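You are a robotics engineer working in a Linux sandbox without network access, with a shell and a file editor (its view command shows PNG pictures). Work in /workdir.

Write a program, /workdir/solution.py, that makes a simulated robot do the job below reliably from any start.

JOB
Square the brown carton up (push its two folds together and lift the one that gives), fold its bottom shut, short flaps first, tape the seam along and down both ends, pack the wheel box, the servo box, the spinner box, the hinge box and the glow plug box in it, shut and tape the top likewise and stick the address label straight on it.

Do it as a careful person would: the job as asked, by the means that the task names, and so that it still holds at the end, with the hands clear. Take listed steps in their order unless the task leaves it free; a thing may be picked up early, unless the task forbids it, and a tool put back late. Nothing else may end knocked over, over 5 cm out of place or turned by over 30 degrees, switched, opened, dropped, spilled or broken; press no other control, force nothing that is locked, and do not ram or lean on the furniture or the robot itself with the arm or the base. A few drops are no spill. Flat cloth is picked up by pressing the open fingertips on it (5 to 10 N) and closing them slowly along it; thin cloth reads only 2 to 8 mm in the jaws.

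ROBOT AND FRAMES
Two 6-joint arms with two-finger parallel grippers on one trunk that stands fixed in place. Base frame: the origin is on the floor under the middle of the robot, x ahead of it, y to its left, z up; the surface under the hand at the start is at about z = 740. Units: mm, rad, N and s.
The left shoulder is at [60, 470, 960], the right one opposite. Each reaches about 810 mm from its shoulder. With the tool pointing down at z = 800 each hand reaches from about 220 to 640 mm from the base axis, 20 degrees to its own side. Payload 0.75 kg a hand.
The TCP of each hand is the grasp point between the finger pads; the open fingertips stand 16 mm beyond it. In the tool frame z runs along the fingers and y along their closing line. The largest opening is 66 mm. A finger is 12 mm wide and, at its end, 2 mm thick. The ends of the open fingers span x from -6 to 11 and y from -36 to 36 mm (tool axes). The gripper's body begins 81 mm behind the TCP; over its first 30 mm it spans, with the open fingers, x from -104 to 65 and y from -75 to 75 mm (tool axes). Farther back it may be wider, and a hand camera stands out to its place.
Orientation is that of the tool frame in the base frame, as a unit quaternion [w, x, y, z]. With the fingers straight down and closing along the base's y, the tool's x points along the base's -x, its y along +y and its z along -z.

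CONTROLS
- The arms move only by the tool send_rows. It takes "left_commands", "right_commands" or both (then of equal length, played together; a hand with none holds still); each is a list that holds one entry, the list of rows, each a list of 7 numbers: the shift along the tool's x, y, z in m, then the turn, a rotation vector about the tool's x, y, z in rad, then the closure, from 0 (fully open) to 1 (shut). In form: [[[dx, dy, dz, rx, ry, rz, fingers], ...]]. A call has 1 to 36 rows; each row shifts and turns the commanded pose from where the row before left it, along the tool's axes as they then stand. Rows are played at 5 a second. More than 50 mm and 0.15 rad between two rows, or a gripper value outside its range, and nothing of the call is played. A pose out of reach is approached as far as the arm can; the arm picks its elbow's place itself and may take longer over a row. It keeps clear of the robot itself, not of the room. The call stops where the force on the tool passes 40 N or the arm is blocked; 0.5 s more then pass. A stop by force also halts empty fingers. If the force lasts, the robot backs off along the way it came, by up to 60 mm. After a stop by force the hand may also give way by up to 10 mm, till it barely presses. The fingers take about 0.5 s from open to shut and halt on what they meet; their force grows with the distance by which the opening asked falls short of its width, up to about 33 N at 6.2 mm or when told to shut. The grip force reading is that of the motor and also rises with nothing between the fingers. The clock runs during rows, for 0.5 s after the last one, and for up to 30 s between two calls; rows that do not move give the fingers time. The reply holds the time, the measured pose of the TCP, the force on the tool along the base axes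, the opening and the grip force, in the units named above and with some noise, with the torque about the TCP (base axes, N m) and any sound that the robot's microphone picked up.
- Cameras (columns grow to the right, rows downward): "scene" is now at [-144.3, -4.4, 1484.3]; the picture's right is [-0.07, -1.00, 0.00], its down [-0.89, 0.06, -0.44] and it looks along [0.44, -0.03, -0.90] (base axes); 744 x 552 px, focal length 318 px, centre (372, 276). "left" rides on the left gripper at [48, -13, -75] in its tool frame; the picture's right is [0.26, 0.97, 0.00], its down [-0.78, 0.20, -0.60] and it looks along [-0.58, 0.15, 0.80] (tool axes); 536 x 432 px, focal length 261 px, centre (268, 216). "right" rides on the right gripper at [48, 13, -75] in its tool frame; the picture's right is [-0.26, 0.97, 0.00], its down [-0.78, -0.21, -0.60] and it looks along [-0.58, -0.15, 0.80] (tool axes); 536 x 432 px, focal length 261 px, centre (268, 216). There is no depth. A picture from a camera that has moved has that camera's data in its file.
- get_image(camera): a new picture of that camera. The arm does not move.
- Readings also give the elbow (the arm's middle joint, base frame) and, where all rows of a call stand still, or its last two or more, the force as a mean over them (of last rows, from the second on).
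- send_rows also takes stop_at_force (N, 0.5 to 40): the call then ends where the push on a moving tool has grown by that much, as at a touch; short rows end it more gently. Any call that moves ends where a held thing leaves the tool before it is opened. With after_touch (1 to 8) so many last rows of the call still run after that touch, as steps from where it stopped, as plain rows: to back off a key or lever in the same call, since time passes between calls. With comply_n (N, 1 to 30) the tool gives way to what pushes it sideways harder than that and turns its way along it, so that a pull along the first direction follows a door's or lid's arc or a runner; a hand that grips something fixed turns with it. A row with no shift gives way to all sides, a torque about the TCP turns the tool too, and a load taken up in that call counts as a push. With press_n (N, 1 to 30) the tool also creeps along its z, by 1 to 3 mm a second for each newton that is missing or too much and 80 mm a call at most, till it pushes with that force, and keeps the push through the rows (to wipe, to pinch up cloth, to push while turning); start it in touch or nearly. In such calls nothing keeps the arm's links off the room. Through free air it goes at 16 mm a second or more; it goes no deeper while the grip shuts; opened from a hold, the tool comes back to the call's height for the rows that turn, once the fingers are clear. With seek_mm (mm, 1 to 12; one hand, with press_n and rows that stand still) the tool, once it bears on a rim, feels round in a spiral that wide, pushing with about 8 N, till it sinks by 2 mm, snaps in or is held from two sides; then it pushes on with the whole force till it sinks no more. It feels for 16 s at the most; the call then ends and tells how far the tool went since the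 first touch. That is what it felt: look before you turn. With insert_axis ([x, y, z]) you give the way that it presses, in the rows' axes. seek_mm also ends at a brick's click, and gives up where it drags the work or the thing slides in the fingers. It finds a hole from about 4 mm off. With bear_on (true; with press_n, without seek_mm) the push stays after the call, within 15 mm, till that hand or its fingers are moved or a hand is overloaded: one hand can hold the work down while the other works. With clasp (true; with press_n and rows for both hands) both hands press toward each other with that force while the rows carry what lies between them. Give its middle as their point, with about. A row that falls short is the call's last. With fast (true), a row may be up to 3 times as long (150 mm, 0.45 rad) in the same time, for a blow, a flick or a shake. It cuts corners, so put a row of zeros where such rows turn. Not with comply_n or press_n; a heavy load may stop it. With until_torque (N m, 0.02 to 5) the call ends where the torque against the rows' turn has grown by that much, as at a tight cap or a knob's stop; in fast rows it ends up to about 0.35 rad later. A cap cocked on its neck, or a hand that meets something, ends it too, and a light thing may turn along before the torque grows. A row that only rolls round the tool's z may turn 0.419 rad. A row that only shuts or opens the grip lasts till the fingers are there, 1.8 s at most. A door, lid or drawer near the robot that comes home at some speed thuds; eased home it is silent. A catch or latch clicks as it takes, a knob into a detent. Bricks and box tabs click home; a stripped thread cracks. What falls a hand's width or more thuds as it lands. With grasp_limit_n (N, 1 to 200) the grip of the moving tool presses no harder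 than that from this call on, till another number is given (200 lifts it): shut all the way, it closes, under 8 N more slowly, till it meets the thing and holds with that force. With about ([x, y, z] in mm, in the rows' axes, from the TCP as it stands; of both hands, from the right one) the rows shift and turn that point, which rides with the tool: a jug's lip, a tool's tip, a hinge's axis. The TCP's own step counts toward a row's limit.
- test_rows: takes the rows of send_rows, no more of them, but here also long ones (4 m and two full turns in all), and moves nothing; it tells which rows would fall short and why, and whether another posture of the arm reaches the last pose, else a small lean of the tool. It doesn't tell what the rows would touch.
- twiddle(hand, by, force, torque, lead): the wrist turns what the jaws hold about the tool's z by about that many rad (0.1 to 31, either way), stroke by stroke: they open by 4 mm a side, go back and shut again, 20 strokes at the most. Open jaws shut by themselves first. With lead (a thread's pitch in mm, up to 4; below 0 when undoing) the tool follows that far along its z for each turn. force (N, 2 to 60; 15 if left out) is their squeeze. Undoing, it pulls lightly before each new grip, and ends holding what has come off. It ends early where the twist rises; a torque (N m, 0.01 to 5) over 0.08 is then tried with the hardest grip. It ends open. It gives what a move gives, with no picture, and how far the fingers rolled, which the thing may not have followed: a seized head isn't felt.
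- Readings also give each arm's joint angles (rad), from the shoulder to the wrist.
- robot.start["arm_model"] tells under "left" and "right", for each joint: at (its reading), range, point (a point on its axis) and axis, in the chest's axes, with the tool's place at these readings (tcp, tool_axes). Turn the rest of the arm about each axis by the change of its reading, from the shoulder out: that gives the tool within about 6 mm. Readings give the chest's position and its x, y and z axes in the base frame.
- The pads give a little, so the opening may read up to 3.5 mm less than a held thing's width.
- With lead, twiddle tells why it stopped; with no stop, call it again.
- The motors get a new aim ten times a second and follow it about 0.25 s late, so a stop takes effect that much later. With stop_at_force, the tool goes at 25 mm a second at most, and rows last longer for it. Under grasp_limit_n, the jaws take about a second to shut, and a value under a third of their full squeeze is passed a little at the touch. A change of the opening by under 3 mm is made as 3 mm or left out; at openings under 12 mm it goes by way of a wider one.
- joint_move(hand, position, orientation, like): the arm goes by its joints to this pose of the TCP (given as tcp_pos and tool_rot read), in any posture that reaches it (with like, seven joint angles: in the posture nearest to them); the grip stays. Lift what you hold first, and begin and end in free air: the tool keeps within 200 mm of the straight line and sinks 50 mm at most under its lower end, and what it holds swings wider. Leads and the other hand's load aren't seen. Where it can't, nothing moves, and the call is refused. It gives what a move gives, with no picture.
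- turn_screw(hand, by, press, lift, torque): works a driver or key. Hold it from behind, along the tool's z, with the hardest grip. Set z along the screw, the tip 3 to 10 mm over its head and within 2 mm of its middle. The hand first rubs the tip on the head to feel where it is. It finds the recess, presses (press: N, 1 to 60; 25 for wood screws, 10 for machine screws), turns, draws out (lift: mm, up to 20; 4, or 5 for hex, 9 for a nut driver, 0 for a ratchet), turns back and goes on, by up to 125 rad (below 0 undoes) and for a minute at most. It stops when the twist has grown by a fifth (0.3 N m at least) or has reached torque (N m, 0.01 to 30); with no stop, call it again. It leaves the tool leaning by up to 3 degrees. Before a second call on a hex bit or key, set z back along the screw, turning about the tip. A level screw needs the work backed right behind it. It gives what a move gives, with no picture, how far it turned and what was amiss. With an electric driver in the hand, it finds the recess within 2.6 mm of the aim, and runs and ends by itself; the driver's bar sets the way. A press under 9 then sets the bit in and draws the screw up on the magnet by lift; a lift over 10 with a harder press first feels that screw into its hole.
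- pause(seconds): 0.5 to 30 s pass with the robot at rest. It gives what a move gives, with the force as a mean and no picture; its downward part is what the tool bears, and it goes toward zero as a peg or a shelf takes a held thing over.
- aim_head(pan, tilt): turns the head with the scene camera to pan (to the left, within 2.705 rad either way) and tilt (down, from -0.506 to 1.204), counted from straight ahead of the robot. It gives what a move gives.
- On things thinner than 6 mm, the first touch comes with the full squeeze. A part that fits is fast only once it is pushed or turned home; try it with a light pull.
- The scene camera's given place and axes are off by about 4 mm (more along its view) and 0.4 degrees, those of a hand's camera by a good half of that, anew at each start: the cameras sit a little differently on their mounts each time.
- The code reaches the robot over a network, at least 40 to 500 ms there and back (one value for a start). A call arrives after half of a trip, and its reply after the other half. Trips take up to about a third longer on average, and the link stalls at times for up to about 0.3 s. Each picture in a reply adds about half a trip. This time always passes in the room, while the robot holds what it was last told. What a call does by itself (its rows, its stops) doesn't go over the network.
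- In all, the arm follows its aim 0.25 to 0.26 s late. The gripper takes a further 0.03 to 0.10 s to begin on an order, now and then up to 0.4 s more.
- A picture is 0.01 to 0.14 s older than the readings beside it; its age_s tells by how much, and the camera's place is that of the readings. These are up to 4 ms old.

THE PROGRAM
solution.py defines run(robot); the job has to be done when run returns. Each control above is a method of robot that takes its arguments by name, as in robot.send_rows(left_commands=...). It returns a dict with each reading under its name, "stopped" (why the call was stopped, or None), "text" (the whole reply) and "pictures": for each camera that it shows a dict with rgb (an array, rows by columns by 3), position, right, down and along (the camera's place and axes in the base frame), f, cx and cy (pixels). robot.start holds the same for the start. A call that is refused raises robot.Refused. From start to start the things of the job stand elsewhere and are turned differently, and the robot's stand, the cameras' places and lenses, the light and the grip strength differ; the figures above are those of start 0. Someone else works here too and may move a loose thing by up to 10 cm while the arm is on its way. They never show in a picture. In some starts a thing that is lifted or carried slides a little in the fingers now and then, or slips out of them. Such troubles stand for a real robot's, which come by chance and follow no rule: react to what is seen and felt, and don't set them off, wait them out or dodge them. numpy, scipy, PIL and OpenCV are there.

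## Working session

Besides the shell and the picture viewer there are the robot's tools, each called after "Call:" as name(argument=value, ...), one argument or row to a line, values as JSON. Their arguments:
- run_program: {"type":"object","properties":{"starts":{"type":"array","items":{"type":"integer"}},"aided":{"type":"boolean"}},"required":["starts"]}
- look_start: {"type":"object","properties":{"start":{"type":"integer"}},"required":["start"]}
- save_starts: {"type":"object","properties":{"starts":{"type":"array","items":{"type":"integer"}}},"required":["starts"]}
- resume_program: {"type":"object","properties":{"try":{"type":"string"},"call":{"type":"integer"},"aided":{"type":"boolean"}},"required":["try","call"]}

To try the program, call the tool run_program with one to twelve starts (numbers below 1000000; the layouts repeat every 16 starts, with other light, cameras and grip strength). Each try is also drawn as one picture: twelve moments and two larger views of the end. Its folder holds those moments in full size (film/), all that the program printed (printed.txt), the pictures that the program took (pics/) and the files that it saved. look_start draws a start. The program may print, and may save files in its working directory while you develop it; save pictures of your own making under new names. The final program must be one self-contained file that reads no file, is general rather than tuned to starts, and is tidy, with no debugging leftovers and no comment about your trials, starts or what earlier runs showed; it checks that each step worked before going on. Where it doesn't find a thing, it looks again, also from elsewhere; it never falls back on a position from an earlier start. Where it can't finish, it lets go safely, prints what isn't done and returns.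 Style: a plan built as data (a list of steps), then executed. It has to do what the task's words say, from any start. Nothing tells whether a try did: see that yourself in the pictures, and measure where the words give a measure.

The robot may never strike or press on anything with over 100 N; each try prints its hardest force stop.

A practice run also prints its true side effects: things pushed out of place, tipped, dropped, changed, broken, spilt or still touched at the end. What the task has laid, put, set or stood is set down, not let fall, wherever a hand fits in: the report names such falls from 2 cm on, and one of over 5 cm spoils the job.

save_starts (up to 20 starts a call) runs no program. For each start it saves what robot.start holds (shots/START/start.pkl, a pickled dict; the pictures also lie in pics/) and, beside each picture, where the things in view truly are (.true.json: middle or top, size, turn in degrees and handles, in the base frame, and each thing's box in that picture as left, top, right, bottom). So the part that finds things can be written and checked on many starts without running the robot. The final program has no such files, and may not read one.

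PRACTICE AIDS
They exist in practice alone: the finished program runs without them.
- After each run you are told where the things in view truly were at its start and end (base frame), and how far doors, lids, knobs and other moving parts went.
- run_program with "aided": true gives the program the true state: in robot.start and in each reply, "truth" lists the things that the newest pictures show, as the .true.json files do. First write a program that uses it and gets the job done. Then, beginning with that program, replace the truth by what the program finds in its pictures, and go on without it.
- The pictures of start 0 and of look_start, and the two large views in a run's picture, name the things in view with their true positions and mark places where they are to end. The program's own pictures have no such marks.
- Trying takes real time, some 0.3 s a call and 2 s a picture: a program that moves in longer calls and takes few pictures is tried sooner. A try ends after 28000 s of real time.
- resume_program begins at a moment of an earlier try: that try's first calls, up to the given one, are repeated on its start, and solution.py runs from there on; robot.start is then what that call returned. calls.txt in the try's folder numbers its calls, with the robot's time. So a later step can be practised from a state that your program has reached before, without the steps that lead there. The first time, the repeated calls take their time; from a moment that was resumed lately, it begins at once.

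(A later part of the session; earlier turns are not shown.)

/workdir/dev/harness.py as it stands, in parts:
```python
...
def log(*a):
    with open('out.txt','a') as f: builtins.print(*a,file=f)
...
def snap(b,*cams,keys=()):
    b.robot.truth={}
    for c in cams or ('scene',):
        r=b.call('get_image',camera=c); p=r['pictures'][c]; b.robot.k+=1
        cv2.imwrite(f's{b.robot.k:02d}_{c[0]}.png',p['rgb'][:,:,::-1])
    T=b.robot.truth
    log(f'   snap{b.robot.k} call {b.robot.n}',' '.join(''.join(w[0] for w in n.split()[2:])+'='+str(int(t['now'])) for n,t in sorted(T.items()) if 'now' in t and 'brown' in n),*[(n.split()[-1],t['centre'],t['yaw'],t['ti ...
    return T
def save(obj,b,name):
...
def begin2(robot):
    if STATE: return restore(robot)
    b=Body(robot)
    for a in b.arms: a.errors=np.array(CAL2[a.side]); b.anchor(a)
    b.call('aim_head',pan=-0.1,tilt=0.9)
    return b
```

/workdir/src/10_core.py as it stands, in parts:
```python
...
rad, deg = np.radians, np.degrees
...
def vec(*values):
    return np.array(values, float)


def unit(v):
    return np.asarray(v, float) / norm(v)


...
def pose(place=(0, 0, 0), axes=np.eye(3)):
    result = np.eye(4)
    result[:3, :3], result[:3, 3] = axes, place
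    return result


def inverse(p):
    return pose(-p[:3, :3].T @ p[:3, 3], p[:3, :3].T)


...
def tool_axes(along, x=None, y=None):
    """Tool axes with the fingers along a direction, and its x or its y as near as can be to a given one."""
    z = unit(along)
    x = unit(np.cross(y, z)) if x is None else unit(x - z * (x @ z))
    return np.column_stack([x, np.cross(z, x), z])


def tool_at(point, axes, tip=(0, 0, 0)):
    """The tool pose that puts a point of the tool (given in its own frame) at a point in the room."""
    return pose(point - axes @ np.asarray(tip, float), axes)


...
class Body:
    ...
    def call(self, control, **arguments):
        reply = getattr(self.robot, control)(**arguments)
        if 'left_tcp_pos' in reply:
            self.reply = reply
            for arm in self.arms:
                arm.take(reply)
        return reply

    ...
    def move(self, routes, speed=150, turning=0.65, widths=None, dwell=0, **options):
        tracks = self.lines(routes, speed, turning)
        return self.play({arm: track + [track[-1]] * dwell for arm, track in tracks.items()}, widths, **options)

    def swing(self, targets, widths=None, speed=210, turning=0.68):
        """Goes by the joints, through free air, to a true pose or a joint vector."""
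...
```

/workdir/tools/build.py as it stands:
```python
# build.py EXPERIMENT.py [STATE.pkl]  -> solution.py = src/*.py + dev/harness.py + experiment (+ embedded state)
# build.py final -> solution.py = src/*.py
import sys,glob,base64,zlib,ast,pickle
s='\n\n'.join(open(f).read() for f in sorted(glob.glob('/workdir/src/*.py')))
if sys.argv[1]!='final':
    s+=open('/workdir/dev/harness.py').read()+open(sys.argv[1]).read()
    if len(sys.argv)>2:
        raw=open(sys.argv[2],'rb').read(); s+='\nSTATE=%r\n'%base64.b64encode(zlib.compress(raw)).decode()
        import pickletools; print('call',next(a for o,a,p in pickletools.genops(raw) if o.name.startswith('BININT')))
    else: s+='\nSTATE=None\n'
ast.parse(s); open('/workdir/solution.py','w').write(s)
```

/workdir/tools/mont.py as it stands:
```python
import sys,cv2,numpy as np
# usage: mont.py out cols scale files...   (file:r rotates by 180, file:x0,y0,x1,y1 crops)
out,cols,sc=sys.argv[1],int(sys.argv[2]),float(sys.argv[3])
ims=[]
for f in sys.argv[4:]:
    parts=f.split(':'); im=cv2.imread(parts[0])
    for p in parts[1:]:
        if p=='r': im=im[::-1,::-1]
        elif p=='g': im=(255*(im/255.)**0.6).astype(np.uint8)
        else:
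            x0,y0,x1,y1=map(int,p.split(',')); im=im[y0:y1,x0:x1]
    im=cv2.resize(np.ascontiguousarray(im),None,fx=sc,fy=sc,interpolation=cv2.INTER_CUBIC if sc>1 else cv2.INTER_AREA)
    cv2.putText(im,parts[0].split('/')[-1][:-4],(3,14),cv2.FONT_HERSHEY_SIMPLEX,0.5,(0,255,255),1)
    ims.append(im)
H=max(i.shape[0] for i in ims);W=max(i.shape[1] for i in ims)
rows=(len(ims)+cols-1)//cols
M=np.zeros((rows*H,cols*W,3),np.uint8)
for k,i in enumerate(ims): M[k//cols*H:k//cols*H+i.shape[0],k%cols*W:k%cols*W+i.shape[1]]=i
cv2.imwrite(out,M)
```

Call:
resume_program(
  try="010_start2",
  call=10,
  aided=true,
)

```text
start 2: the program ran to its end; ended at 34 s after 19 calls; force stops 0; side effects: sc wheels is still touched; picture: runs/016_start2/film.png
truly, at the start (base frame, mm): brown carton middle [420.0, -10.0, 742.0], turned -90.0 degrees; wheel box middle [407.0, 209.0, 753.0], turned 68.0 degrees; brown carton inside top [375.0, -10.0, 818.0], turned -90.0 degrees; servo box middle [318.0, 365.0, 755.0], turned -176.0 degrees; spinner box middle [278.0, 212.0, 760.0], turned 89.0 degrees; hinge box middle [498.0, 342.0, 750.0], turned -34.0 degrees; glow plug box middle [283.0, 283.0, 751.0], turned 179.0 degrees; address label middle [555.0, -375.0, 815.0], turned -90.0 degrees; brown carton front bottom flap middle [331.0, -10.0, 742.0], turned to 0.0 degrees (shut 90.0, open 0.0); brown carton left bottom flap middle [335.0, 25.0, 748.0], turned to 0.0 degrees (shut 90.0, open 0.0); brown carton back bottom flap middle [331.0, -160.0, 751.0], turned to 0.0 degrees (shut 90.0, open 0.0); brown carton left wall middle [420.0, 25.0, 748.0], turned to 2.0 degrees (shut 90.0, open 0.0); brown carton back wall middle [420.0, -160.0, 751.0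], turned to 178.0 degrees (shut 90.0, open 0.0); brown carton left top flap middle [505.0, 25.0, 748.0], turned to 0.0 degrees (shut 90.0, open 0.0); brown carton front top flap middle [509.0, -10.0, 742.0], turned to 0.0 degrees (shut 90.0, open 0.0); brown carton back top flap middle [509.0, -160.0, 751.0], turned to 0.0 degrees (shut 90.0, open 0.0)
truly, at the end (base frame, mm): brown carton middle [428.0, -6.0, 742.0], turned -91.0 degrees; wheel box middle [411.0, 209.0, 753.0], turned 69.0 degrees; brown carton inside top [384.0, -5.0, 818.0], turned -91.0 degrees; servo box middle [318.0, 365.0, 755.0], turned -176.0 degrees; spinner box middle [278.0, 212.0, 760.0], turned 89.0 degrees; hinge box middle [498.0, 342.0, 750.0], turned -34.0 degrees; glow plug box middle [283.0, 283.0, 751.0], turned 179.0 degrees; address label middle [555.0, -375.0, 815.0], turned -90.0 degrees; brown carton left wall middle [429.0, 48.0, 793.0], turned to 39.9 degrees (shut 90.0, open 0.0); brown carton right wall middle [425.0, -175.0, 790.0], turned to 39.9 degrees (shut 90.0, open 0.0); brown carton left bottom flap middle [345.0, 49.0, 793.0], turned to 0.0 degrees (shut 90.0, open 0.0); brown carton left top flap middle [514.0, 46.0, 793.0], turned to 0.0 degrees (shut 90.0, open 0.0); brown carton back wall middle [426.0, -121.0, 842.0], turned to 140.1 degrees (shut 90.0, open 0.0); brown carton right bottom flap middle [340.0, -173.0, 790.0], turned to -0.0 degrees (shut 90.0, open 0.0); brown carton right top flap middle [510.0, -176.0, 790.0], turned to -0.0 degrees (shut 90.0, open 0.0); brown carton back bottom flap middle [337.0, -119.0, 842.0], turned to 0.0 degrees (shut 90.0, open 0.0)
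truly, parts that move: brown carton front bottom flap turns from 90 (shut) to 0 (open) degrees: 0 at the start, 0 to 0 on the way, 0 at the end; brown carton left bottom flap turns from 90 (shut) to 0 (open) degrees: 0 at the start, 0 to 0 on the way, 0 at the end; brown carton back bottom flap turns from 90 (shut) to 0 (open) degrees: 0 at the start, 0 to 0 on the way, 0 at the end; brown carton left wall turns from 90 (shut) to 0 (open) degrees: 2 at the start, 2 to 94.6 on the way, 39.9 at the end; brown carton back wall turns from 90 (shut) to 0 (open) degrees: 178 at the start, 85.4 to 178 on the way, 140.1 at the end; brown carton left top flap turns from 90 (shut) to 0 (open) degrees: 0 at the start, 0 to 0 on the way, 0 at the end; brown carton front top flap turns from 90 (shut) to 0 (open) degrees: 0 at the start, 0 to 0 on the way, 0 at the end; brown carton back top flap turns from 90 (shut) to 0 (open) degrees: 0 at the start, 0 to 0 on the way, 0 at the end
```

```bash
cd /workdir; cat $(tools/last)/out.txt | cut -c1-200
```

```text
 11    11s l goal [420. 118. 760.] err [ 1.9 -0.1 -1.8] 0.5 F [ 4.7 -3.7 -3.9] w 0.0 g 25.8 
 11    11s r goal [ 420. -289.  762.] err [ 2.  -0.2 -0.6] 0.4 F [1.7 1.2 1.7] w 0.0 g 25.9 
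 12    12s l goal [420. 116. 756.] err [1.9 0.2 1. ] 0.2 F [-5.7  4.3  4.3] w 0.0 g 25.2 
 12    12s r goal [ 420. -287.  761.] err [ 1.6 -0.6 -1.2] 0.4 F [-2.6 -0.6  2.5] w 0.0 g 25.6 
 13    15s l goal [420.  94. 756.] err [ 9.1 14.1 -1. ] 1.2 F [-10.3  24.3  13.1] w 0.0 g 25.3 
 13    15s r goal [ 420. -264.  761.] err [  7.4 -19.   -2.8] 2.0 F [ -8.7 -21.3   9.1] w 0.0 g 25.6 
 14    17s l goal [420.  96. 756.] err [ 9.7 12.6 -1. ] 1.3 F [5.9 9.3 3.6] w 0.0 g 25.8 
 14    17s r goal [ 420. -260.  797.] err [  7.9 -18.7  -4.4] 2.2 F [  5.2 -16.2  -3.2] w 0.0 g 26.1 
   snap1 call 15 btf=0 bw=164 fbf=0 lbf=0 ltf=0 lw=15 rbf=0 rw=15 ('carton', [430.0, -13.0, 742.0], -91.0, 0)
 16    19s l goal [420. 109. 755.] err [6.5 2.8 3.7] 0.9 F [-1.   3.6 16.3] w 0.0 g 25.5 
 16    19s r goal [ 420. -235.  860.] err [ 4.  -5.4 -0.4] 1.0 F [-1.2 -4.7 -2.8] w 0.0 g 25.8 
   snap2 call 17 btf=0 bw=134 fbf=0 lbf=0 ltf=0 lw=45 rbf=0 rw=45 ('carton', [426.0, -11.0, 745.0], -91.0, 1)
 18    22s l goal [420. 113. 755.] err [ 4.4 -0.9  5.8] 1.0 F [ 6.4 -5.   0. ] w 0.0 g 26.1 
 18    22s r goal [ 420. -280.  781.] err [-1.2  0.3 -0.5] 0.4 F [-1.6 -0.4  3.2] w 0.0 g 25.5 
   snap3 call 19 btf=0 bw=166 fbf=0 lbf=0 ltf=0 lw=13 rbf=0 rw=13 ('carton', [424.0, -11.0, 745.0], -92.0, 2)
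 20    26s l goal [420. 110. 754.] err [11.3 -2.  18.8] 2.2 F [-5.   7.3 28. ] w 0.0 g 25.8 
 20    26s r goal [ 420. -129.  903.] err [ 3.9 -2.6 -1.7] 0.4 F [-5.9 -5.5  1.9] w 0.0 g 26.2 
   snap4 call 21 bbf=0 bw=89 fbf=0 lbf=0 ltf=0 lw=90 rbf=0 rtf=0 rw=90 ('carton', [433.0, -17.0, 774.0], -91.0, 5)
   snap6 call 23 bbf=0 bw=89 fbf=0 lbf=0 ltf=0 lw=90 rbf=0 rtf=0 rw=90 ('carton', [433.0, -17.0, 774.0], -90.0, 5)
== saved up at call 23 t 26.0
 24    28s l goal [420. 110. 754.] err [14.4 -0.3 19.4] 3.1 F [-2.5  8.7 25.2] w 0.0 g 25.6 
 24    28s r goal [ 420. -103.  901.] err [ 13.8 -20.2  -4.6] 1.9 F [ -7.1 -23.8   2.6] w 0.0 g 25.5 
   snap7 call 25 bbf=0 btf=0 bw=85 fbf=0 lbf=0 lw=94 rbf=0 rtf=0 rw=94 ('carton', [440.0, -15.0, 776.0], -89.0, 5)
 26    32s l goal [420. 122. 754.] err [  8.5 -10.   19.9] 2.3 F [ 7.  -7.7  7.9] w 0.0 g 25.8 
 26    32s r goal [ 420. -236.  873.] err [0.8 1.  0.5] 0.4 F [1.1 0.7 2.4] w 0.0 g 25.5 
   snap8 call 27 bbf=0 bw=140 lbf=0 ltf=0 lw=39 rbf=0 rtf=0 rw=39 ('carton', [428.0, -6.0, 742.0], -91.0, 0)
   snap10 call 29 bbf=0 bw=140 lbf=0 ltf=0 lw=39 rbf=0 rtf=0 rw=39 ('carton', [428.0, -6.0, 742.0], -91.0, 0)
```

```bash
cd /workdir; d=$(tools/last); python3 tools/mont.py v/a.png 3 1.05 $d/s02_s.png:130,90,666,432 $d/s04_s.png:130,90,666,432 $d/s08_s.png:130,90,666,432 $d/s05_l.png:r $d/s06_r.png:r $d/s09_l.png:r
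```

```text
(no output)
```

View /workdir/v/a.png

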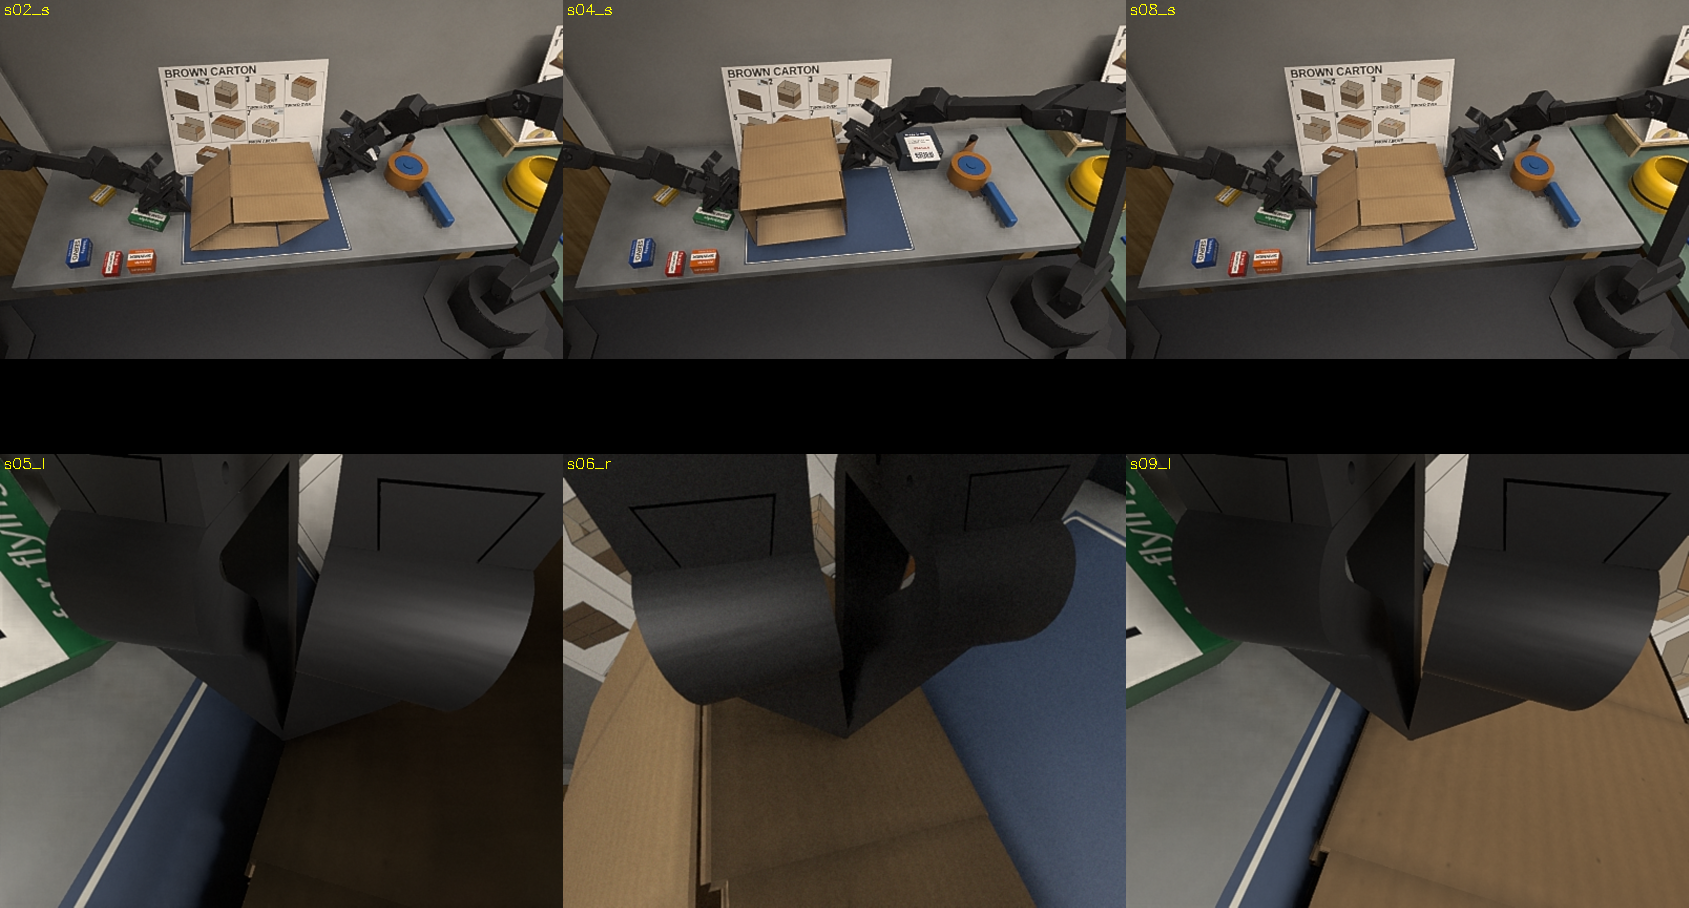

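```bash
cd /workdir
cat > dev/e7.py <<'E'
def experiment(robot):
    b=begin2(robot); L,R=b.arms
    RL=lambda t:tool_axes((0,-np.sin(rad(t)),-np.cos(rad(t))),x=-X); RR=lambda t:tool_axes((0,np.sin(rad(t)),-np.cos(rad(t))),x=-X)
    l=lambda y,z,t=38:tool_at(vec(420,y,z),RL(t),(0,-2,17)); r=lambda y,z,t=40:tool_at(vec(420,y,z),RR(t),(0,2,17))
    b.move({L:l(106,748),R:r(-277,750)},speed=30)
    zl,zr=744,749
    b.move({L:l(104,zl),R:r(-275,zr)},speed=30)
    b.move({L:[l(100,zl),l(82,zl)],R:[r(-270,zr),r(-252,zr)]},speed=20)
    def both(a,press,tl=38):
        C=vec(-120-150*np.cos(rad(a)),743.5+150*np.sin(rad(a))); d=unit(vec(100,743.5)-C)
        return l(100-press,744,tl),r(*(C+press*d))
    def go(steps,**k):
        p=[both(*s) for s in steps]; b.move({L:[a for a,_ in p],R:[c for _,c in p]},**k); snap(b)
    go([(9,18),(17,16)],speed=30)
    go([(25,10),(35,5),(45,4),(60,4),(75,4)],speed=80)
    arc=lambda a,p=4,t=40:r(-121-(150-p)*np.cos(rad(a)),743.5+(150-p)*np.sin(rad(a)),t)
    b.move({R:arc(82)},speed=30); snap(b,'scene','right')
    b.move({L:[l(125,775),l(230,900)]}); snap(b)
    save(b,b,'up')
    now=82
    for to in (90,100,110,120,135,90):
        b.move({R:[arc(a) for a in np.linspace(now,to,int(abs(to-now)/8)+2)[1:]]},speed=60); now=to; snap(b)
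    b.move({R:arc(80,-20)},speed=30); snap(b)
    b.move({R:arc(50,-40)},speed=60); snap(b)
    b.call('pause',seconds=5); snap(b)
E
python3 tools/build.py dev/e7.py runs/010_start2/state_touch.pkl
```

```text
call 10
```

Call:
resume_program(
  try="010_start2",
  call=10,
  aided=true,
)

```text
start 2: the program ran to its end; ended at 50 s after 30 calls; force stops 0; side effects: none; picture: runs/017_start2/film.png
truly, at the start (base frame, mm): brown carton middle [420.0, -10.0, 742.0], turned -90.0 degrees; wheel box middle [407.0, 209.0, 753.0], turned 68.0 degrees; brown carton inside top [375.0, -10.0, 818.0], turned -90.0 degrees; servo box middle [318.0, 365.0, 755.0], turned -176.0 degrees; spinner box middle [278.0, 212.0, 760.0], turned 89.0 degrees; hinge box middle [498.0, 342.0, 750.0], turned -34.0 degrees; glow plug box middle [283.0, 283.0, 751.0], turned 179.0 degrees; address label middle [555.0, -375.0, 815.0], turned -90.0 degrees; brown carton front bottom flap middle [331.0, -10.0, 742.0], turned to 0.0 degrees (shut 90.0, open 0.0); brown carton left bottom flap middle [335.0, 25.0, 748.0], turned to 0.0 degrees (shut 90.0, open 0.0); brown carton back bottom flap middle [331.0, -160.0, 751.0], turned to 0.0 degrees (shut 90.0, open 0.0); brown carton left wall middle [420.0, 25.0, 748.0], turned to 2.0 degrees (shut 90.0, open 0.0); brown carton back wall middle [420.0, -160.0, 751.0], turned to 178.0 degrees (shut 90.0, open 0.0); brown carton left top flap middle [505.0, 25.0, 748.0], turned to 0.0 degrees (shut 90.0, open 0.0); brown carton front top flap middle [509.0, -10.0, 742.0], turned to 0.0 degrees (shut 90.0, open 0.0); brown carton back top flap middle [509.0, -160.0, 751.0], turned to 0.0 degrees (shut 90.0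, open 0.0)
truly, at the end (base frame, mm): brown carton middle [418.0, 69.0, 756.0], turned -93.0 degrees; wheel box middle [407.0, 210.0, 753.0], turned 68.0 degrees; brown carton inside top [373.0, 62.0, 832.0], turned -93.0 degrees; servo box middle [318.0, 365.0, 755.0], turned -176.0 degrees; spinner box middle [278.0, 214.0, 760.0], turned 90.0 degrees; hinge box middle [498.0, 342.0, 750.0], turned -34.0 degrees; glow plug box middle [283.0, 283.0, 751.0], turned 179.0 degrees; address label middle [555.0, -375.0, 815.0], turned -90.0 degrees; brown carton left wall middle [420.0, 108.0, 799.0], turned to 27.1 degrees (shut 90.0, open 0.0); brown carton left bottom flap middle [335.0, 113.0, 799.0], turned to 0.0 degrees (shut 90.0, open 0.0); brown carton right wall middle [408.0, -111.0, 767.0], turned to 27.1 degrees (shut 90.0, open 0.0); brown carton left top flap middle [505.0, 103.0, 799.0], turned to 0.0 degrees (shut 90.0, open 0.0); brown carton back wall middle [410.0, -72.0, 810.0], turned to 152.9 degrees (shut 90.0, open 0.0); brown carton back top flap middle [499.0, -77.0, 810.0], turned to 0.0 degrees (shut 90.0, open 0.0); brown carton right bottom flap middle [324.0, -106.0, 767.0], turned to -0.0 degrees (shut 90.0, open 0.0); brown carton back bottom flap middle [322.0, -67.0, 810.0], turned to 0.0 degrees (shut 90.0, open 0.0)
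truly, parts that move: brown carton front bottom flap turns from 90 (shut) to 0 (open) degrees: 0 at the start, 0 to 0.1 on the way, 0.1 at the end; brown carton left bottom flap turns from 90 (shut) to 0 (open) degrees: 0 at the start, 0 to 0 on the way, 0 at the end; brown carton back bottom flap turns from 90 (shut) to 0 (open) degrees: 0 at the start, 0 to 0 on the way, 0 at the end; brown carton left wall turns from 90 (shut) to 0 (open) degrees: 2 at the start, 2 to 81.1 on the way, 27.1 at the end; brown carton back wall turns from 90 (shut) to 0 (open) degrees: 178 at the start, 98.9 to 178 on the way, 152.9 at the end; brown carton left top flap turns from 90 (shut) to 0 (open) degrees: 0 at the start, 0 to 0 on the way, 0 at the end; brown carton front top flap turns from 90 (shut) to 0 (open) degrees: 0 at the start, 0 to 0 on the way, 0 at the end; brown carton back top flap turns from 90 (shut) to 0 (open) degrees: 0 at the start, 0 to 0 on the way, 0 at the end
```

```bash
cd /workdir; cat $(tools/last)/out.txt | cut -c1-200
```

```text
 11    11s l goal [420. 118. 760.] err [ 1.9 -0.1 -1.8] 0.5 F [ 4.7 -3.7 -3.9] w 0.0 g 25.8 
 11    11s r goal [ 420. -289.  762.] err [ 2.  -0.2 -0.6] 0.4 F [1.7 1.2 1.7] w 0.0 g 25.9 
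 12    12s l goal [420. 116. 756.] err [1.9 0.2 1. ] 0.2 F [-5.7  4.3  4.3] w 0.0 g 25.2 
 12    12s r goal [ 420. -287.  761.] err [ 1.6 -0.6 -1.2] 0.4 F [-2.6 -0.6  2.5] w 0.0 g 25.6 
 13    15s l goal [420.  94. 756.] err [ 9.1 14.1 -1. ] 1.2 F [-10.3  24.3  13.1] w 0.0 g 25.3 
 13    15s r goal [ 420. -264.  761.] err [  7.4 -19.   -2.8] 2.0 F [ -8.7 -21.3   9.1] w 0.0 g 25.6 
 14    17s l goal [420.  96. 756.] err [ 9.7 12.6 -1. ] 1.3 F [5.9 9.3 3.6] w 0.0 g 25.8 
 14    17s r goal [ 420. -260.  797.] err [  7.9 -18.7  -4.4] 2.2 F [  5.2 -16.2  -3.2] w 0.0 g 26.1 
   snap1 call 15 btf=0 bw=164 fbf=0 lbf=0 ltf=0 lw=15 rbf=0 rw=15 ('carton', [430.0, -13.0, 742.0], -91.0, 0)
 16    21s l goal [420. 108. 756.] err [ 3.4  5.7 -2.6] 0.5 F [ 3.8 -0.5 -5.3] w 0.0 g 25.5 
 16    21s r goal [ 420. -168.  898.] err [ 4.7 -2.6  3.5] 1.1 F [-6.1 -5.7  5.5] w 0.0 g 25.9 
   snap2 call 17 bbf=0 btf=0 bw=105 fbf=0 lbf=0 ltf=0 lw=75 rbf=0 rw=75 ('carton', [424.0, -9.0, 742.0], -91.0, 0)
 18    22s r goal [ 420. -154.  900.] err [ 4.9 -1.5  5.4] 1.0 F [-3.9 -5.7  6.4] w 0.0 g 26.0 
   snap4 call 20 bbf=0 btf=0 bw=98 fbf=0 lbf=0 ltf=0 lw=81 rbf=0 rtf=0 rw=81 ('carton', [424.0, -9.0, 742.0], -91.0, 0)
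 21    26s l goal [420. 242. 912.] err [1.9 0.6 0.8] 0.4 F [ 5.3 -1.7 -3. ] w 0.0 g 25.8 
   snap5 call 22 bbf=0 btf=0 bw=152 lbf=0 lw=27 rbf=0 rtf=0 rw=27 ('carton', [418.0, 69.0, 756.0], -93.0, 8)
== saved up at call 22 t 25.5
 23    27s r goal [ 420. -133.  901.] err [ 0.5 -0.3 -1.1] 0.3 F [-6.1 -3.6  1. ] w 0.0 g 25.7 
   snap6 call 24 bbf=0 btf=0 bw=152 lbf=0 lw=27 rbf=0 rtf=0 rw=27 ('carton', [418.0, 69.0, 756.0], -93.0, 8)
 25    29s r goal [ 420. -108.  899.] err [-0.4 -0.3 -1.1] 0.2 F [-5.3 -4.   1.3] w 0.0 g 25.7 
   snap7 call 26 bbf=0 btf=0 bw=152 lbf=0 lw=27 rbf=0 rtf=0 rw=27 ('carton', [418.0, 69.0, 756.0], -93.0, 8)
 27    31s r goal [420. -84. 892.] err [-0.6 -0.6 -0.1] 0.3 F [-5.3 -5.   1.2] w 0.0 g 25.6 
   snap8 call 28 bbf=0 btf=0 bw=152 lbf=0 lw=27 rbf=0 rtf=0 rw=27 ('carton', [418.0, 69.0, 756.0], -93.0, 8)
 29    33s r goal [420. -60. 882.] err [ 0.6 -1.5 -0.7] 0.4 F [-5.1 -5.2  1.8] w 0.0 g 25.2 
   snap9 call 30 bbf=0 btf=0 bw=152 lbf=0 lw=27 rbf=0 rtf=0 rw=27 ('carton', [418.0, 69.0, 756.0], -93.0, 8)
 31    35s r goal [420. -30. 858.] err [-0.8 -1.  -1.1] 0.2 F [-5.1 -4.7  2.5] w 0.0 g 25.5 
   snap10 call 32 bbf=0 btf=0 bw=152 ltf=0 lw=27 rbf=0 rtf=0 rw=27 ('carton', [418.0, 69.0, 756.0], -93.0, 8)
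 33    38s r goal [ 420. -133.  901.] err [ 0.2  2.1 -0.7] 0.5 F [ 5.5  4.  -1.8] w 0.0 g 26.3 
   snap11 call 34 bbf=0 btf=0 bw=152 lbf=0 lw=27 rbf=0 rtf=0 rw=27 ('carton', [418.0, 69.0, 756.0], -93.0, 8)
 35    41s r goal [ 420. -163.  923.] err [ 0.2 -1.4 -1.1] 0.3 F [ 7.   3.9 -2. ] w 0.0 g 25.7 
   snap12 call 36 bbf=0 btf=0 bw=152 lbf=0 lw=27 rbf=0 rtf=0 rw=27 ('carton', [418.0, 69.0, 756.0], -93.0, 8)
 37    44s r goal [ 420. -256.  901.] err [ 1.3 -0.3 -1.1] 0.2 F [ 7.   2.7 -2.3] w 0.0 g 25.7 
   snap13 call 38 bbf=0 btf=0 bw=152 lbf=0 ltf=0 lw=27 rbf=0 rtf=0 rw=27 ('carton', [418.0, 69.0, 756.0], -93.0, 8)
   snap14 call 40 btf=0 bw=152 lbf=0 ltf=0 lw=27 rbf=0 rtf=0 rw=27 ('carton', [418.0, 69.0, 756.0], -93.0, 8)
```

```bash
cd /workdir
cat > dev/e7.py <<'E'
def experiment(robot):
    b=begin2(robot); L,R=b.arms
    RL=lambda t:tool_axes((0,-np.sin(rad(t)),-np.cos(rad(t))),x=-X); RR=lambda t:tool_axes((0,np.sin(rad(t)),-np.cos(rad(t))),x=-X)
    l=lambda y,z,t=38:tool_at(vec(420,y,z),RL(t),(0,-2,17)); r=lambda y,z,t=40:tool_at(vec(420,y,z),RR(t),(0,2,17))
    b.move({L:l(106,748),R:r(-277,750)},speed=30)
    zl,zr=744,749
    b.move({L:l(104,zl),R:r(-275,zr)},speed=30)
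    b.move({L:[l(100,zl),l(82,zl)],R:[r(-270,zr),r(-252,zr)]},speed=20)
    def both(a,tip,press):
        B=vec(-120,743.5); C=B+150*vec(-np.cos(rad(a-tip)),np.sin(rad(a-tip))); A=B+220*vec(np.cos(rad(tip)),np.sin(rad(tip))); d=unit(A-C)
        return l(*(A-press*d*(1 if tip>2 else vec(1,0))),38+min(tip*1.2,25)),r(*(C+press*d),40+tip*.3)
    def go(steps,**k):
        p=[both(*s) for s in steps]; b.move({L:[a for a,_ in p],R:[c for _,c in p]},**k); snap(b)
    go([(9,0,18),(17,0,16)],speed=30)
    go([(25,0,10),(35,0,5),(45,0,3),(60,0,2),(75,0,1)],speed=80)
    save(b,b,'up')
    go([(85,5,1),(95,12,0)],speed=60); snap(b,'left','right')
    go([(105,20,0)],speed=60)
    go([(120,32,0)],speed=60)
    go([(135,45,0)],speed=60); snap(b,'left','right')
    go([(120,32,0),(105,18,0),(95,6,0)],speed=60)
    go([(88,0,0)],speed=60)
    go([(80,0,-15)],speed=60)
    b.call('pause',seconds=5); snap(b)
E
python3 tools/build.py dev/e7.py runs/010_start2/state_touch.pkl
```

```text
call 10
```

Call:
resume_program(
  try="010_start2",
  call=10,
  aided=true,
)

```text
start 2: the program ran to its end; ended at 44 s after 27 calls; force stops 0; side effects: sc carton right is still touched; sc carton back is still touched; picture: runs/018_start2/film.png
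truly, at the start (base frame, mm): brown carton middle [420.0, -10.0, 742.0], turned -90.0 degrees; wheel box middle [407.0, 209.0, 753.0], turned 68.0 degrees; brown carton inside top [375.0, -10.0, 818.0], turned -90.0 degrees; servo box middle [318.0, 365.0, 755.0], turned -176.0 degrees; spinner box middle [278.0, 212.0, 760.0], turned 89.0 degrees; hinge box middle [498.0, 342.0, 750.0], turned -34.0 degrees; glow plug box middle [283.0, 283.0, 751.0], turned 179.0 degrees; address label middle [555.0, -375.0, 815.0], turned -90.0 degrees; brown carton front bottom flap middle [331.0, -10.0, 742.0], turned to 0.0 degrees (shut 90.0, open 0.0); brown carton left bottom flap middle [335.0, 25.0, 748.0], turned to 0.0 degrees (shut 90.0, open 0.0); brown carton back bottom flap middle [331.0, -160.0, 751.0], turned to 0.0 degrees (shut 90.0, open 0.0); brown carton left wall middle [420.0, 25.0, 748.0], turned to 2.0 degrees (shut 90.0, open 0.0); brown carton back wall middle [420.0, -160.0, 751.0], turned to 178.0 degrees (shut 90.0, open 0.0); brown carton left top flap middle [505.0, 25.0, 748.0], turned to 0.0 degrees (shut 90.0, open 0.0); brown carton front top flap middle [509.0, -10.0, 742.0], turned to 0.0 degrees (shut 90.0, open 0.0); brown carton back top flap middle [509.0, -160.0, 751.0], turned to 0.0 degrees (shut 90.0, open 0.0)
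truly, at the end (base frame, mm): brown carton middle [416.0, -82.0, 744.0], turned -91.0 degrees; wheel box middle [406.0, 211.0, 753.0], turned 68.0 degrees; servo box middle [318.0, 365.0, 755.0], turned -176.0 degrees; spinner box middle [278.0, 212.0, 760.0], turned 89.0 degrees; hinge box middle [498.0, 342.0, 750.0], turned -34.0 degrees; glow plug box middle [283.0, 283.0, 751.0], turned 179.0 degrees; address label middle [555.0, -375.0, 815.0], turned -90.0 degrees; brown carton right wall middle [415.0, -178.0, 823.0], turned to 100.4 degrees (shut 90.0, open 0.0); brown carton left wall middle [417.0, 45.0, 817.0], turned to 100.4 degrees (shut 90.0, open 0.0); brown carton right top flap middle [500.0, -179.0, 822.0], turned to -0.0 degrees (shut 90.0, open 0.0); brown carton back wall middle [417.0, -51.0, 895.0], turned to 79.6 degrees (shut 90.0, open 0.0); brown carton right bottom flap middle [330.0, -178.0, 823.0], turned to -0.0 degrees (shut 90.0, open 0.0); brown carton left top flap middle [502.0, 44.0, 817.0], turned to -0.0 degrees (shut 90.0, open 0.0); brown carton left bottom flap middle [332.0, 46.0, 817.0], turned to -0.0 degrees (shut 90.0, open 0.0); brown carton back top flap middle [505.0, -52.0, 895.0], turned to 0.0 degrees (shut 90.0, open 0.0); brown carton back bottom flap middle [328.0, -50.0, 895.0], turned to 0.0 degrees (shut 90.0, open 0.0)
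truly, parts that move: brown carton front bottom flap turns from 90 (shut) to 0 (open) degrees: 0 at the start, 0 to 0.2 on the way, 0.2 at the end; brown carton left bottom flap turns from 90 (shut) to 0 (open) degrees: 0 at the start, 0 to 0 on the way, -0 at the end; brown carton back bottom flap turns from 90 (shut) to 0 (open) degrees: 0 at the start, 0 to 0 on the way, 0 at the end; brown carton left wall turns from 90 (shut) to 0 (open) degrees: 2 at the start, 2 to 134.9 on the way, 100.4 at the end; brown carton back wall turns from 90 (shut) to 0 (open) degrees: 178 at the start, 45.1 to 178 on the way, 79.6 at the end; brown carton left top flap turns from 90 (shut) to 0 (open) degrees: 0 at the start, 0 to 0 on the way, -0 at the end; brown carton front top flap turns from 90 (shut) to 0 (open) degrees: 0 at the start, 0 to 0 on the way, 0 at the end; brown carton back top flap turns from 90 (shut) to 0 (open) degrees: 0 at the start, 0 to 0 on the way, 0 at the end
```

```bash
cd /workdir; cat $(tools/last)/out.txt | cut -c1-200 | tail -n +9
```

```text
   snap1 call 15 btf=0 bw=164 fbf=0 lbf=0 ltf=0 lw=15 rbf=0 rw=15 ('carton', [430.0, -13.0, 742.0], -91.0, 0)
 16    21s l goal [420. 111. 756.] err [ 3.3  3.2 -2.4] 0.6 F [ 4.1 -1.3 -5.2] w 0.0 g 25.5 
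 16    21s r goal [ 420. -170.  900.] err [ 3.3 -3.1  0.9] 0.8 F [-4.5 -5.7  3.7] w 0.0 g 26.6 
   snap2 call 17 bbf=0 btf=0 bw=107 fbf=0 lbf=0 ltf=0 lw=73 rbf=0 rw=73 ('carton', [424.0, -9.0, 742.0], -91.0, 0)
== saved up at call 17 t 20.6
 18    23s l goal [420. 110. 798.] err [ 0.6  3.8 -7. ] 1.1 F [ 5.9 -2.5 -6.4] w 0.0 g 26.1 
 18    23s r goal [ 420. -151.  903.] err [ 2.5 -3.3  0.9] 0.6 F [-0.4 -3.1  3.6] w 0.0 g 26.4 
   snap3 call 19 bbf=0 btf=0 bw=89 fbf=0 lbf=0 ltf=0 lw=90 rbf=0 rw=90 ('carton', [421.0, -9.0, 763.0], -91.0, 11)
   snap5 call 21 bbf=0 btf=0 bw=89 fbf=0 lbf=0 ltf=0 lw=90 rbf=0 rtf=0 rw=90 ('carton', [421.0, -9.0, 763.0], -91.0, 11)
 22    25s l goal [420. 103. 825.] err [ 1.3  3.6 -6.9] 1.1 F [ 6.5 -1.9 -6.6] w 0.0 g 25.8 
 22    25s r goal [ 420. -147.  903.] err [ 2.7 -2.8  1.2] 0.7 F [ 0.4 -1.3  4.9] w 0.0 g 26.5 
   snap6 call 23 bbf=0 btf=0 bw=78 lbf=0 ltf=0 lw=101 rbf=0 rtf=0 rw=101 ('carton', [421.0, -13.0, 777.0], -91.0, 19)
 24    27s l goal [420.  83. 866.] err [ 1.3  3.  -7.2] 1.2 F [ 0.8  2.1 -5.4] w 0.0 g 25.6 
 24    27s r goal [ 420. -139.  903.] err [ 2.6 -2.6  1.7] 0.3 F [ 1.5 -1.5  4. ] w 0.0 g 25.9 
   snap7 call 25 btf=0 bw=62 lbf=0 ltf=0 lw=117 rbf=0 rtf=0 rw=117 ('carton', [420.0, -25.0, 797.0], -90.0, 30)
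 26    29s l goal [420.  52. 905.] err [ 1.9  3.5 -6.3] 1.1 F [ 0.7  3.4 -5.7] w 0.0 g 25.8 
 26    29s r goal [ 420. -135.  902.] err [ 1.5 -4.  -1.4] 0.9 F [ 0.4 -2.2  2.4] w 0.0 g 27.6 
   snap8 call 27 btf=0 bw=45 lbf=0 ltf=0 lw=134 rbf=0 rtf=0 rw=134 ('carton', [419.0, -64.0, 801.0], -91.0, 32)
   snap10 call 29 btf=0 bw=45 lbf=0 ltf=0 lw=134 rbf=0 rtf=0 rw=134 ('carton', [419.0, -64.0, 801.0], -91.0, 32)
 30    34s l goal [420. 112. 777.] err [-0.2 -1.1 -1.3] 0.2 F [-6.2  4.1  3.1] w 0.0 g 25.5 
 30    34s r goal [ 420. -135.  905.] err [ 0.4  0.  -1.2] 0.4 F [-2.6 -2.2 -0.5] w 0.0 g 30.2 
   snap11 call 31 bbf=0 btf=0 bw=78 lbf=0 ltf=0 lw=101 rbf=0 rtf=0 rw=101 ('carton', [419.0, -45.0, 742.0], -91.0, 0)
 32    36s l goal [420. 112. 756.] err [ 1.7 -1.3  0.2] 0.2 F [-5.4  3.6  2.3] w 0.0 g 25.9 
 32    36s r goal [ 420. -138.  905.] err [ 0.2 -0.2 -0.6] 0.3 F [-0.8 -0.4 -3.8] w 0.0 g 29.7 
   snap12 call 33 bbf=0 btf=0 bw=78 lbf=0 ltf=0 lw=101 rbf=0 rtf=0 rw=101 ('carton', [417.0, -47.0, 742.0], -90.0, 0)
 34    37s l goal [420. 125. 756.] err [-1.4 -1.3 -2.3] 0.5 F [ 6.6 -3.5 -5.2] w 0.0 g 25.6 
 34    37s r goal [ 420. -171.  911.] err [-0.2  0.1 -2.6] 0.2 F [ 6.7  4.1 -2.7] w 0.0 g 30.1 
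   snap13 call 35 bbf=0 btf=0 bw=79 lbf=0 ltf=0 lw=100 rbf=0 rtf=0 rw=100 ('carton', [417.0, -81.0, 744.0], -90.0, 1)
   snap14 call 37 bbf=0 btf=0 bw=79 lbf=0 ltf=0 lw=100 rbf=0 rtf=0 rw=100 ('carton', [416.0, -82.0, 744.0], -91.0, 1)
```

```bash
cd /workdir; d=$(tools/last); python3 tools/mont.py v/a.png 3 1.05 $d/s07_s.png:130,90,666,432 $d/s08_s.png:130,90,666,432 $d/s14_s.png:130,90,666,432 $d/s09_l.png:r $d/s10_r.png:r $d/s05_r.png:r
```

```text
(no output)
```

View /workdir/v/a.png

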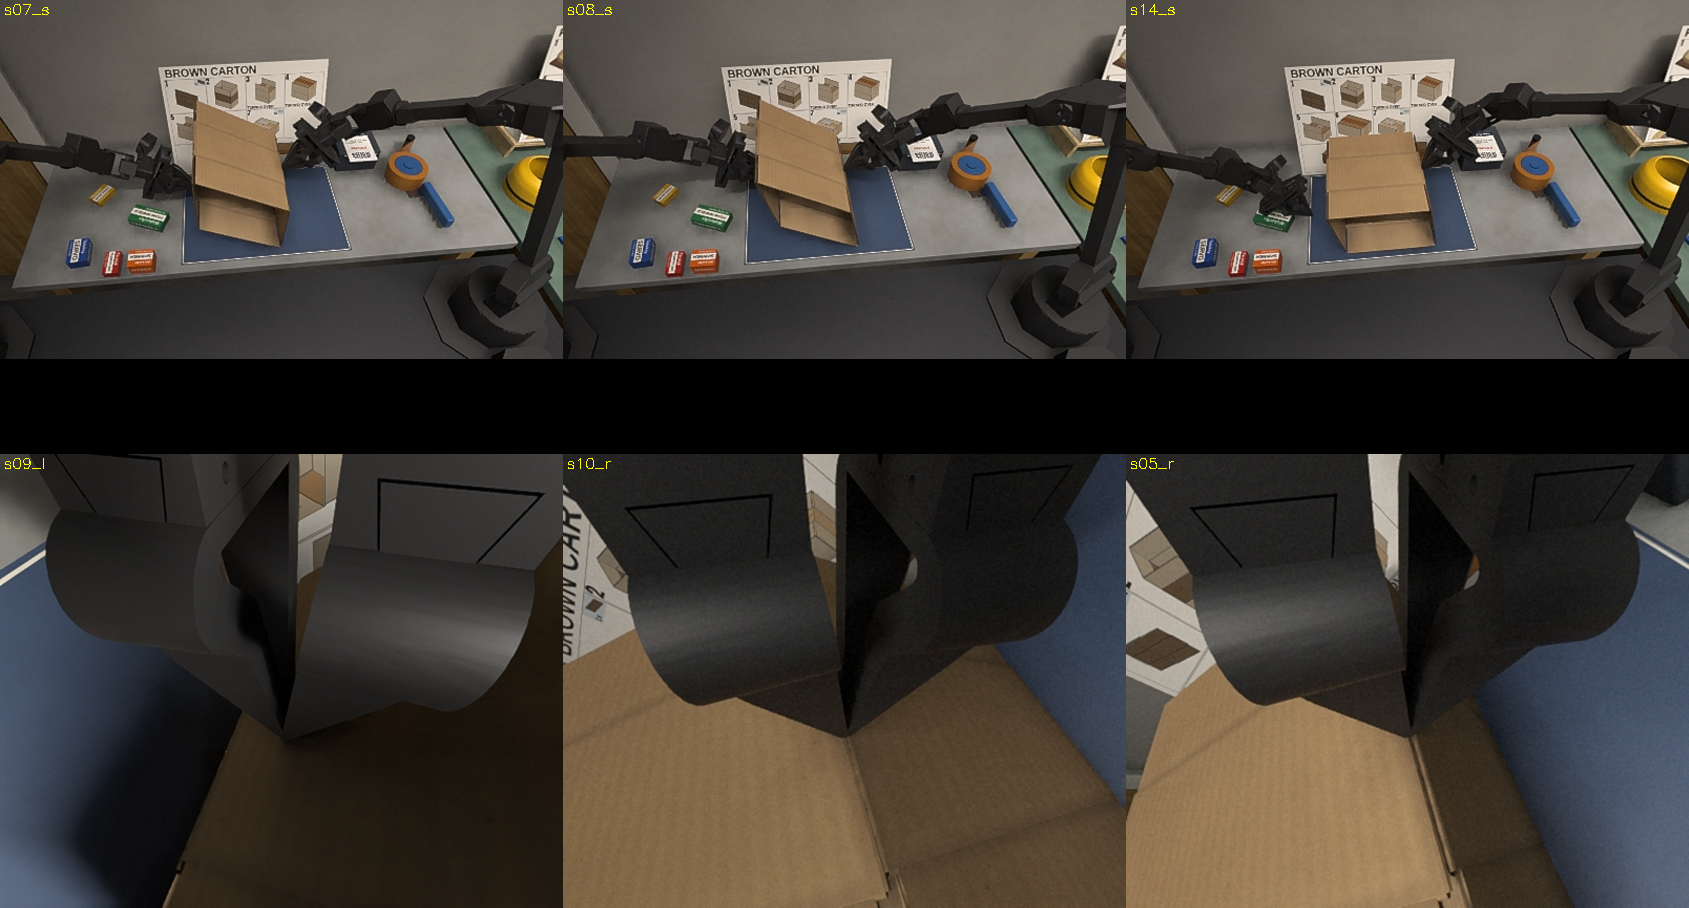

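```bash
cd /workdir
ls runs/007_start13 runs/007_start13/pics runs/007_start14/pics v | head -80
```

```text
runs/007_start13:
calls.txt
film
film.png
log.pkl
out.txt
pics
printed.txt
solution.py

runs/007_start13/pics:
000_left.json
000_left.png
000_right.json
000_right.png
000_scene.json
000_scene.png

runs/007_start14/pics:
000_left.json
000_left.png
000_right.json
000_right.png
000_scene.json
000_scene.png

v:
a.png
all0.png
all1.png
b.png
```

```bash
cd /workdir; cat > dev/e8.py <<'E'
def look_pose(arm,eye,at,roll):
    mount=pose((48,12.7*arm.sign,-75),np.array([[-.26*arm.sign,.97,0],[-.78,-.21*arm.sign,-.6],[-.58,-.15*arm.sign,.8]]).T)
    u,_,v=np.linalg.svd(mount[:3,:3]); mount[:3,:3]=u@v
    z=unit(np.subtract(at,eye)); y=unit(roll-z*(roll@z))
    return pose(eye,np.column_stack([np.cross(y,z),y,z]))@inverse(mount)
def experiment(robot):
    b=begin2(robot); L,R=b.arms
    b.call('aim_head',pan=-0.6,tilt=0.8); snap(b,keys=('gun',))
    log(b.robot.truth['blue tape gun'])
    for eye,at,roll in (((440,-520,980),(470,-520,770),X),((560,-540,900),(570,-540,770),X),((520,-660,870),(560,-540,770),Z),((380,-640,860),(390,-540,770),Z),((440,-420,880),(560,-540,770),Z)):
        try: b.swing({R:look_pose(R,vec(*eye),vec(*at),roll)}); snap(b,'right')
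        except Trouble as e: log(e)
E
python3 tools/build.py dev/e8.py
```

```text
(no output)
```

Call:
run_program(
  starts=[2],
  aided=true,
)

```text
start 2: the program ran to its end; ended at 5 s after 5 calls; force stops 0; side effects: none; picture: runs/019_start2/film.png
truly, at the start (base frame, mm): brown carton middle [420.0, -10.0, 742.0], turned -90.0 degrees; wheel box middle [407.0, 209.0, 753.0], turned 68.0 degrees; brown carton inside top [375.0, -10.0, 818.0], turned -90.0 degrees; servo box middle [318.0, 365.0, 755.0], turned -176.0 degrees; spinner box middle [278.0, 212.0, 760.0], turned 89.0 degrees; hinge box middle [498.0, 342.0, 750.0], turned -34.0 degrees; glow plug box middle [283.0, 283.0, 751.0], turned 179.0 degrees; address label middle [555.0, -375.0, 815.0], turned -90.0 degrees; brown carton front bottom flap middle [331.0, -10.0, 742.0], turned to 0.0 degrees (shut 90.0, open 0.0); brown carton left bottom flap middle [335.0, 25.0, 748.0], turned to 0.0 degrees (shut 90.0, open 0.0); brown carton back bottom flap middle [331.0, -160.0, 751.0], turned to 0.0 degrees (shut 90.0, open 0.0); brown carton left wall middle [420.0, 25.0, 748.0], turned to 2.0 degrees (shut 90.0, open 0.0); brown carton back wall middle [420.0, -160.0, 751.0], turned to 178.0 degrees (shut 90.0, open 0.0); brown carton left top flap middle [505.0, 25.0, 748.0], turned to 0.0 degrees (shut 90.0, open 0.0); brown carton front top flap middle [509.0, -10.0, 742.0], turned to 0.0 degrees (shut 90.0, open 0.0); brown carton back top flap middle [509.0, -160.0, 751.0], turned to 0.0 degrees (shut 90.0, open 0.0)
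truly, at the end (base frame, mm): brown carton middle [420.0, -10.0, 742.0], turned -90.0 degrees; wheel box middle [407.0, 209.0, 753.0], turned 68.0 degrees; brown carton inside top [375.0, -10.0, 818.0], turned -90.0 degrees; servo box middle [318.0, 365.0, 755.0], turned -176.0 degrees; spinner box middle [278.0, 212.0, 760.0], turned 89.0 degrees; hinge box middle [498.0, 342.0, 750.0], turned -34.0 degrees; glow plug box middle [283.0, 283.0, 751.0], turned 179.0 degrees; address label middle [555.0, -375.0, 815.0], turned -90.0 degrees; brown carton front bottom flap middle [331.0, -10.0, 742.0], turned to 0.0 degrees (shut 90.0, open 0.0); brown carton left bottom flap middle [335.0, 25.0, 748.0], turned to 0.0 degrees (shut 90.0, open 0.0); brown carton back bottom flap middle [331.0, -160.0, 751.0], turned to 0.0 degrees (shut 90.0, open 0.0); brown carton left wall middle [420.0, 25.0, 748.0], turned to 2.0 degrees (shut 90.0, open 0.0); brown carton back wall middle [420.0, -160.0, 751.0], turned to 178.0 degrees (shut 90.0, open 0.0); brown carton left top flap middle [505.0, 25.0, 748.0], turned to 0.0 degrees (shut 90.0, open 0.0); brown carton front top flap middle [509.0, -10.0, 742.0], turned to 0.0 degrees (shut 90.0, open 0.0); brown carton back top flap middle [509.0, -160.0, 751.0], turned to 0.0 degrees (shut 90.0, open 0.0)
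truly, parts that move: brown carton front bottom flap turns from 90 (shut) to 0 (open) degrees: 0 at the start, 0 to 0 on the way, 0 at the end; brown carton left bottom flap turns from 90 (shut) to 0 (open) degrees: 0 at the start, 0 to 0 on the way, 0 at the end; brown carton back bottom flap turns from 90 (shut) to 0 (open) degrees: 0 at the start, 0 to 0 on the way, 0 at the end; brown carton left wall turns from 90 (shut) to 0 (open) degrees: 2 at the start, 2 to 2 on the way, 2 at the end; brown carton back wall turns from 90 (shut) to 0 (open) degrees: 178 at the start, 178 to 178 on the way, 178 at the end; brown carton left top flap turns from 90 (shut) to 0 (open) degrees: 0 at the start, 0 to 0 on the way, 0 at the end; brown carton front top flap turns from 90 (shut) to 0 (open) degrees: 0 at the start, 0 to 0 on the way, 0 at the end; brown carton back top flap turns from 90 (shut) to 0 (open) degrees: 0 at the start, 0 to 0 on the way, 0 at the end
```

```bash
cd /workdir; d=$(tools/last); cat $d/out.txt | cut -c1-300; python3 tools/mont.py v/a.png 3 1.1 $(ls $d/s0*_r.png) $d/s01_s.png:130,90,666,522
```

```text
   snap1 call 5 bbf=0 btf=0 bw=178 fbf=0 ftf=0 lbf=0 ltf=0 lw=2 ('carton', [420.0, -10.0, 742.0], -90.0, 0)
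Traceback (most recent call last):
  File "solution.py", line 396, in run
    try: experiment(Spy(robot))
         ~~~~~~~~~~^^^^^^^^^^^^
  File "solution.py", line 413, in experiment
    log(b.robot.truth['blue tape gun'])
        ~~~~~~~~~~~~~^^^^^^^^^^^^^^^^^
KeyError: 'blue tape gun'
ls: cannot access '/workdir/runs/019_start2/s0*_r.png': No such file or directory
```

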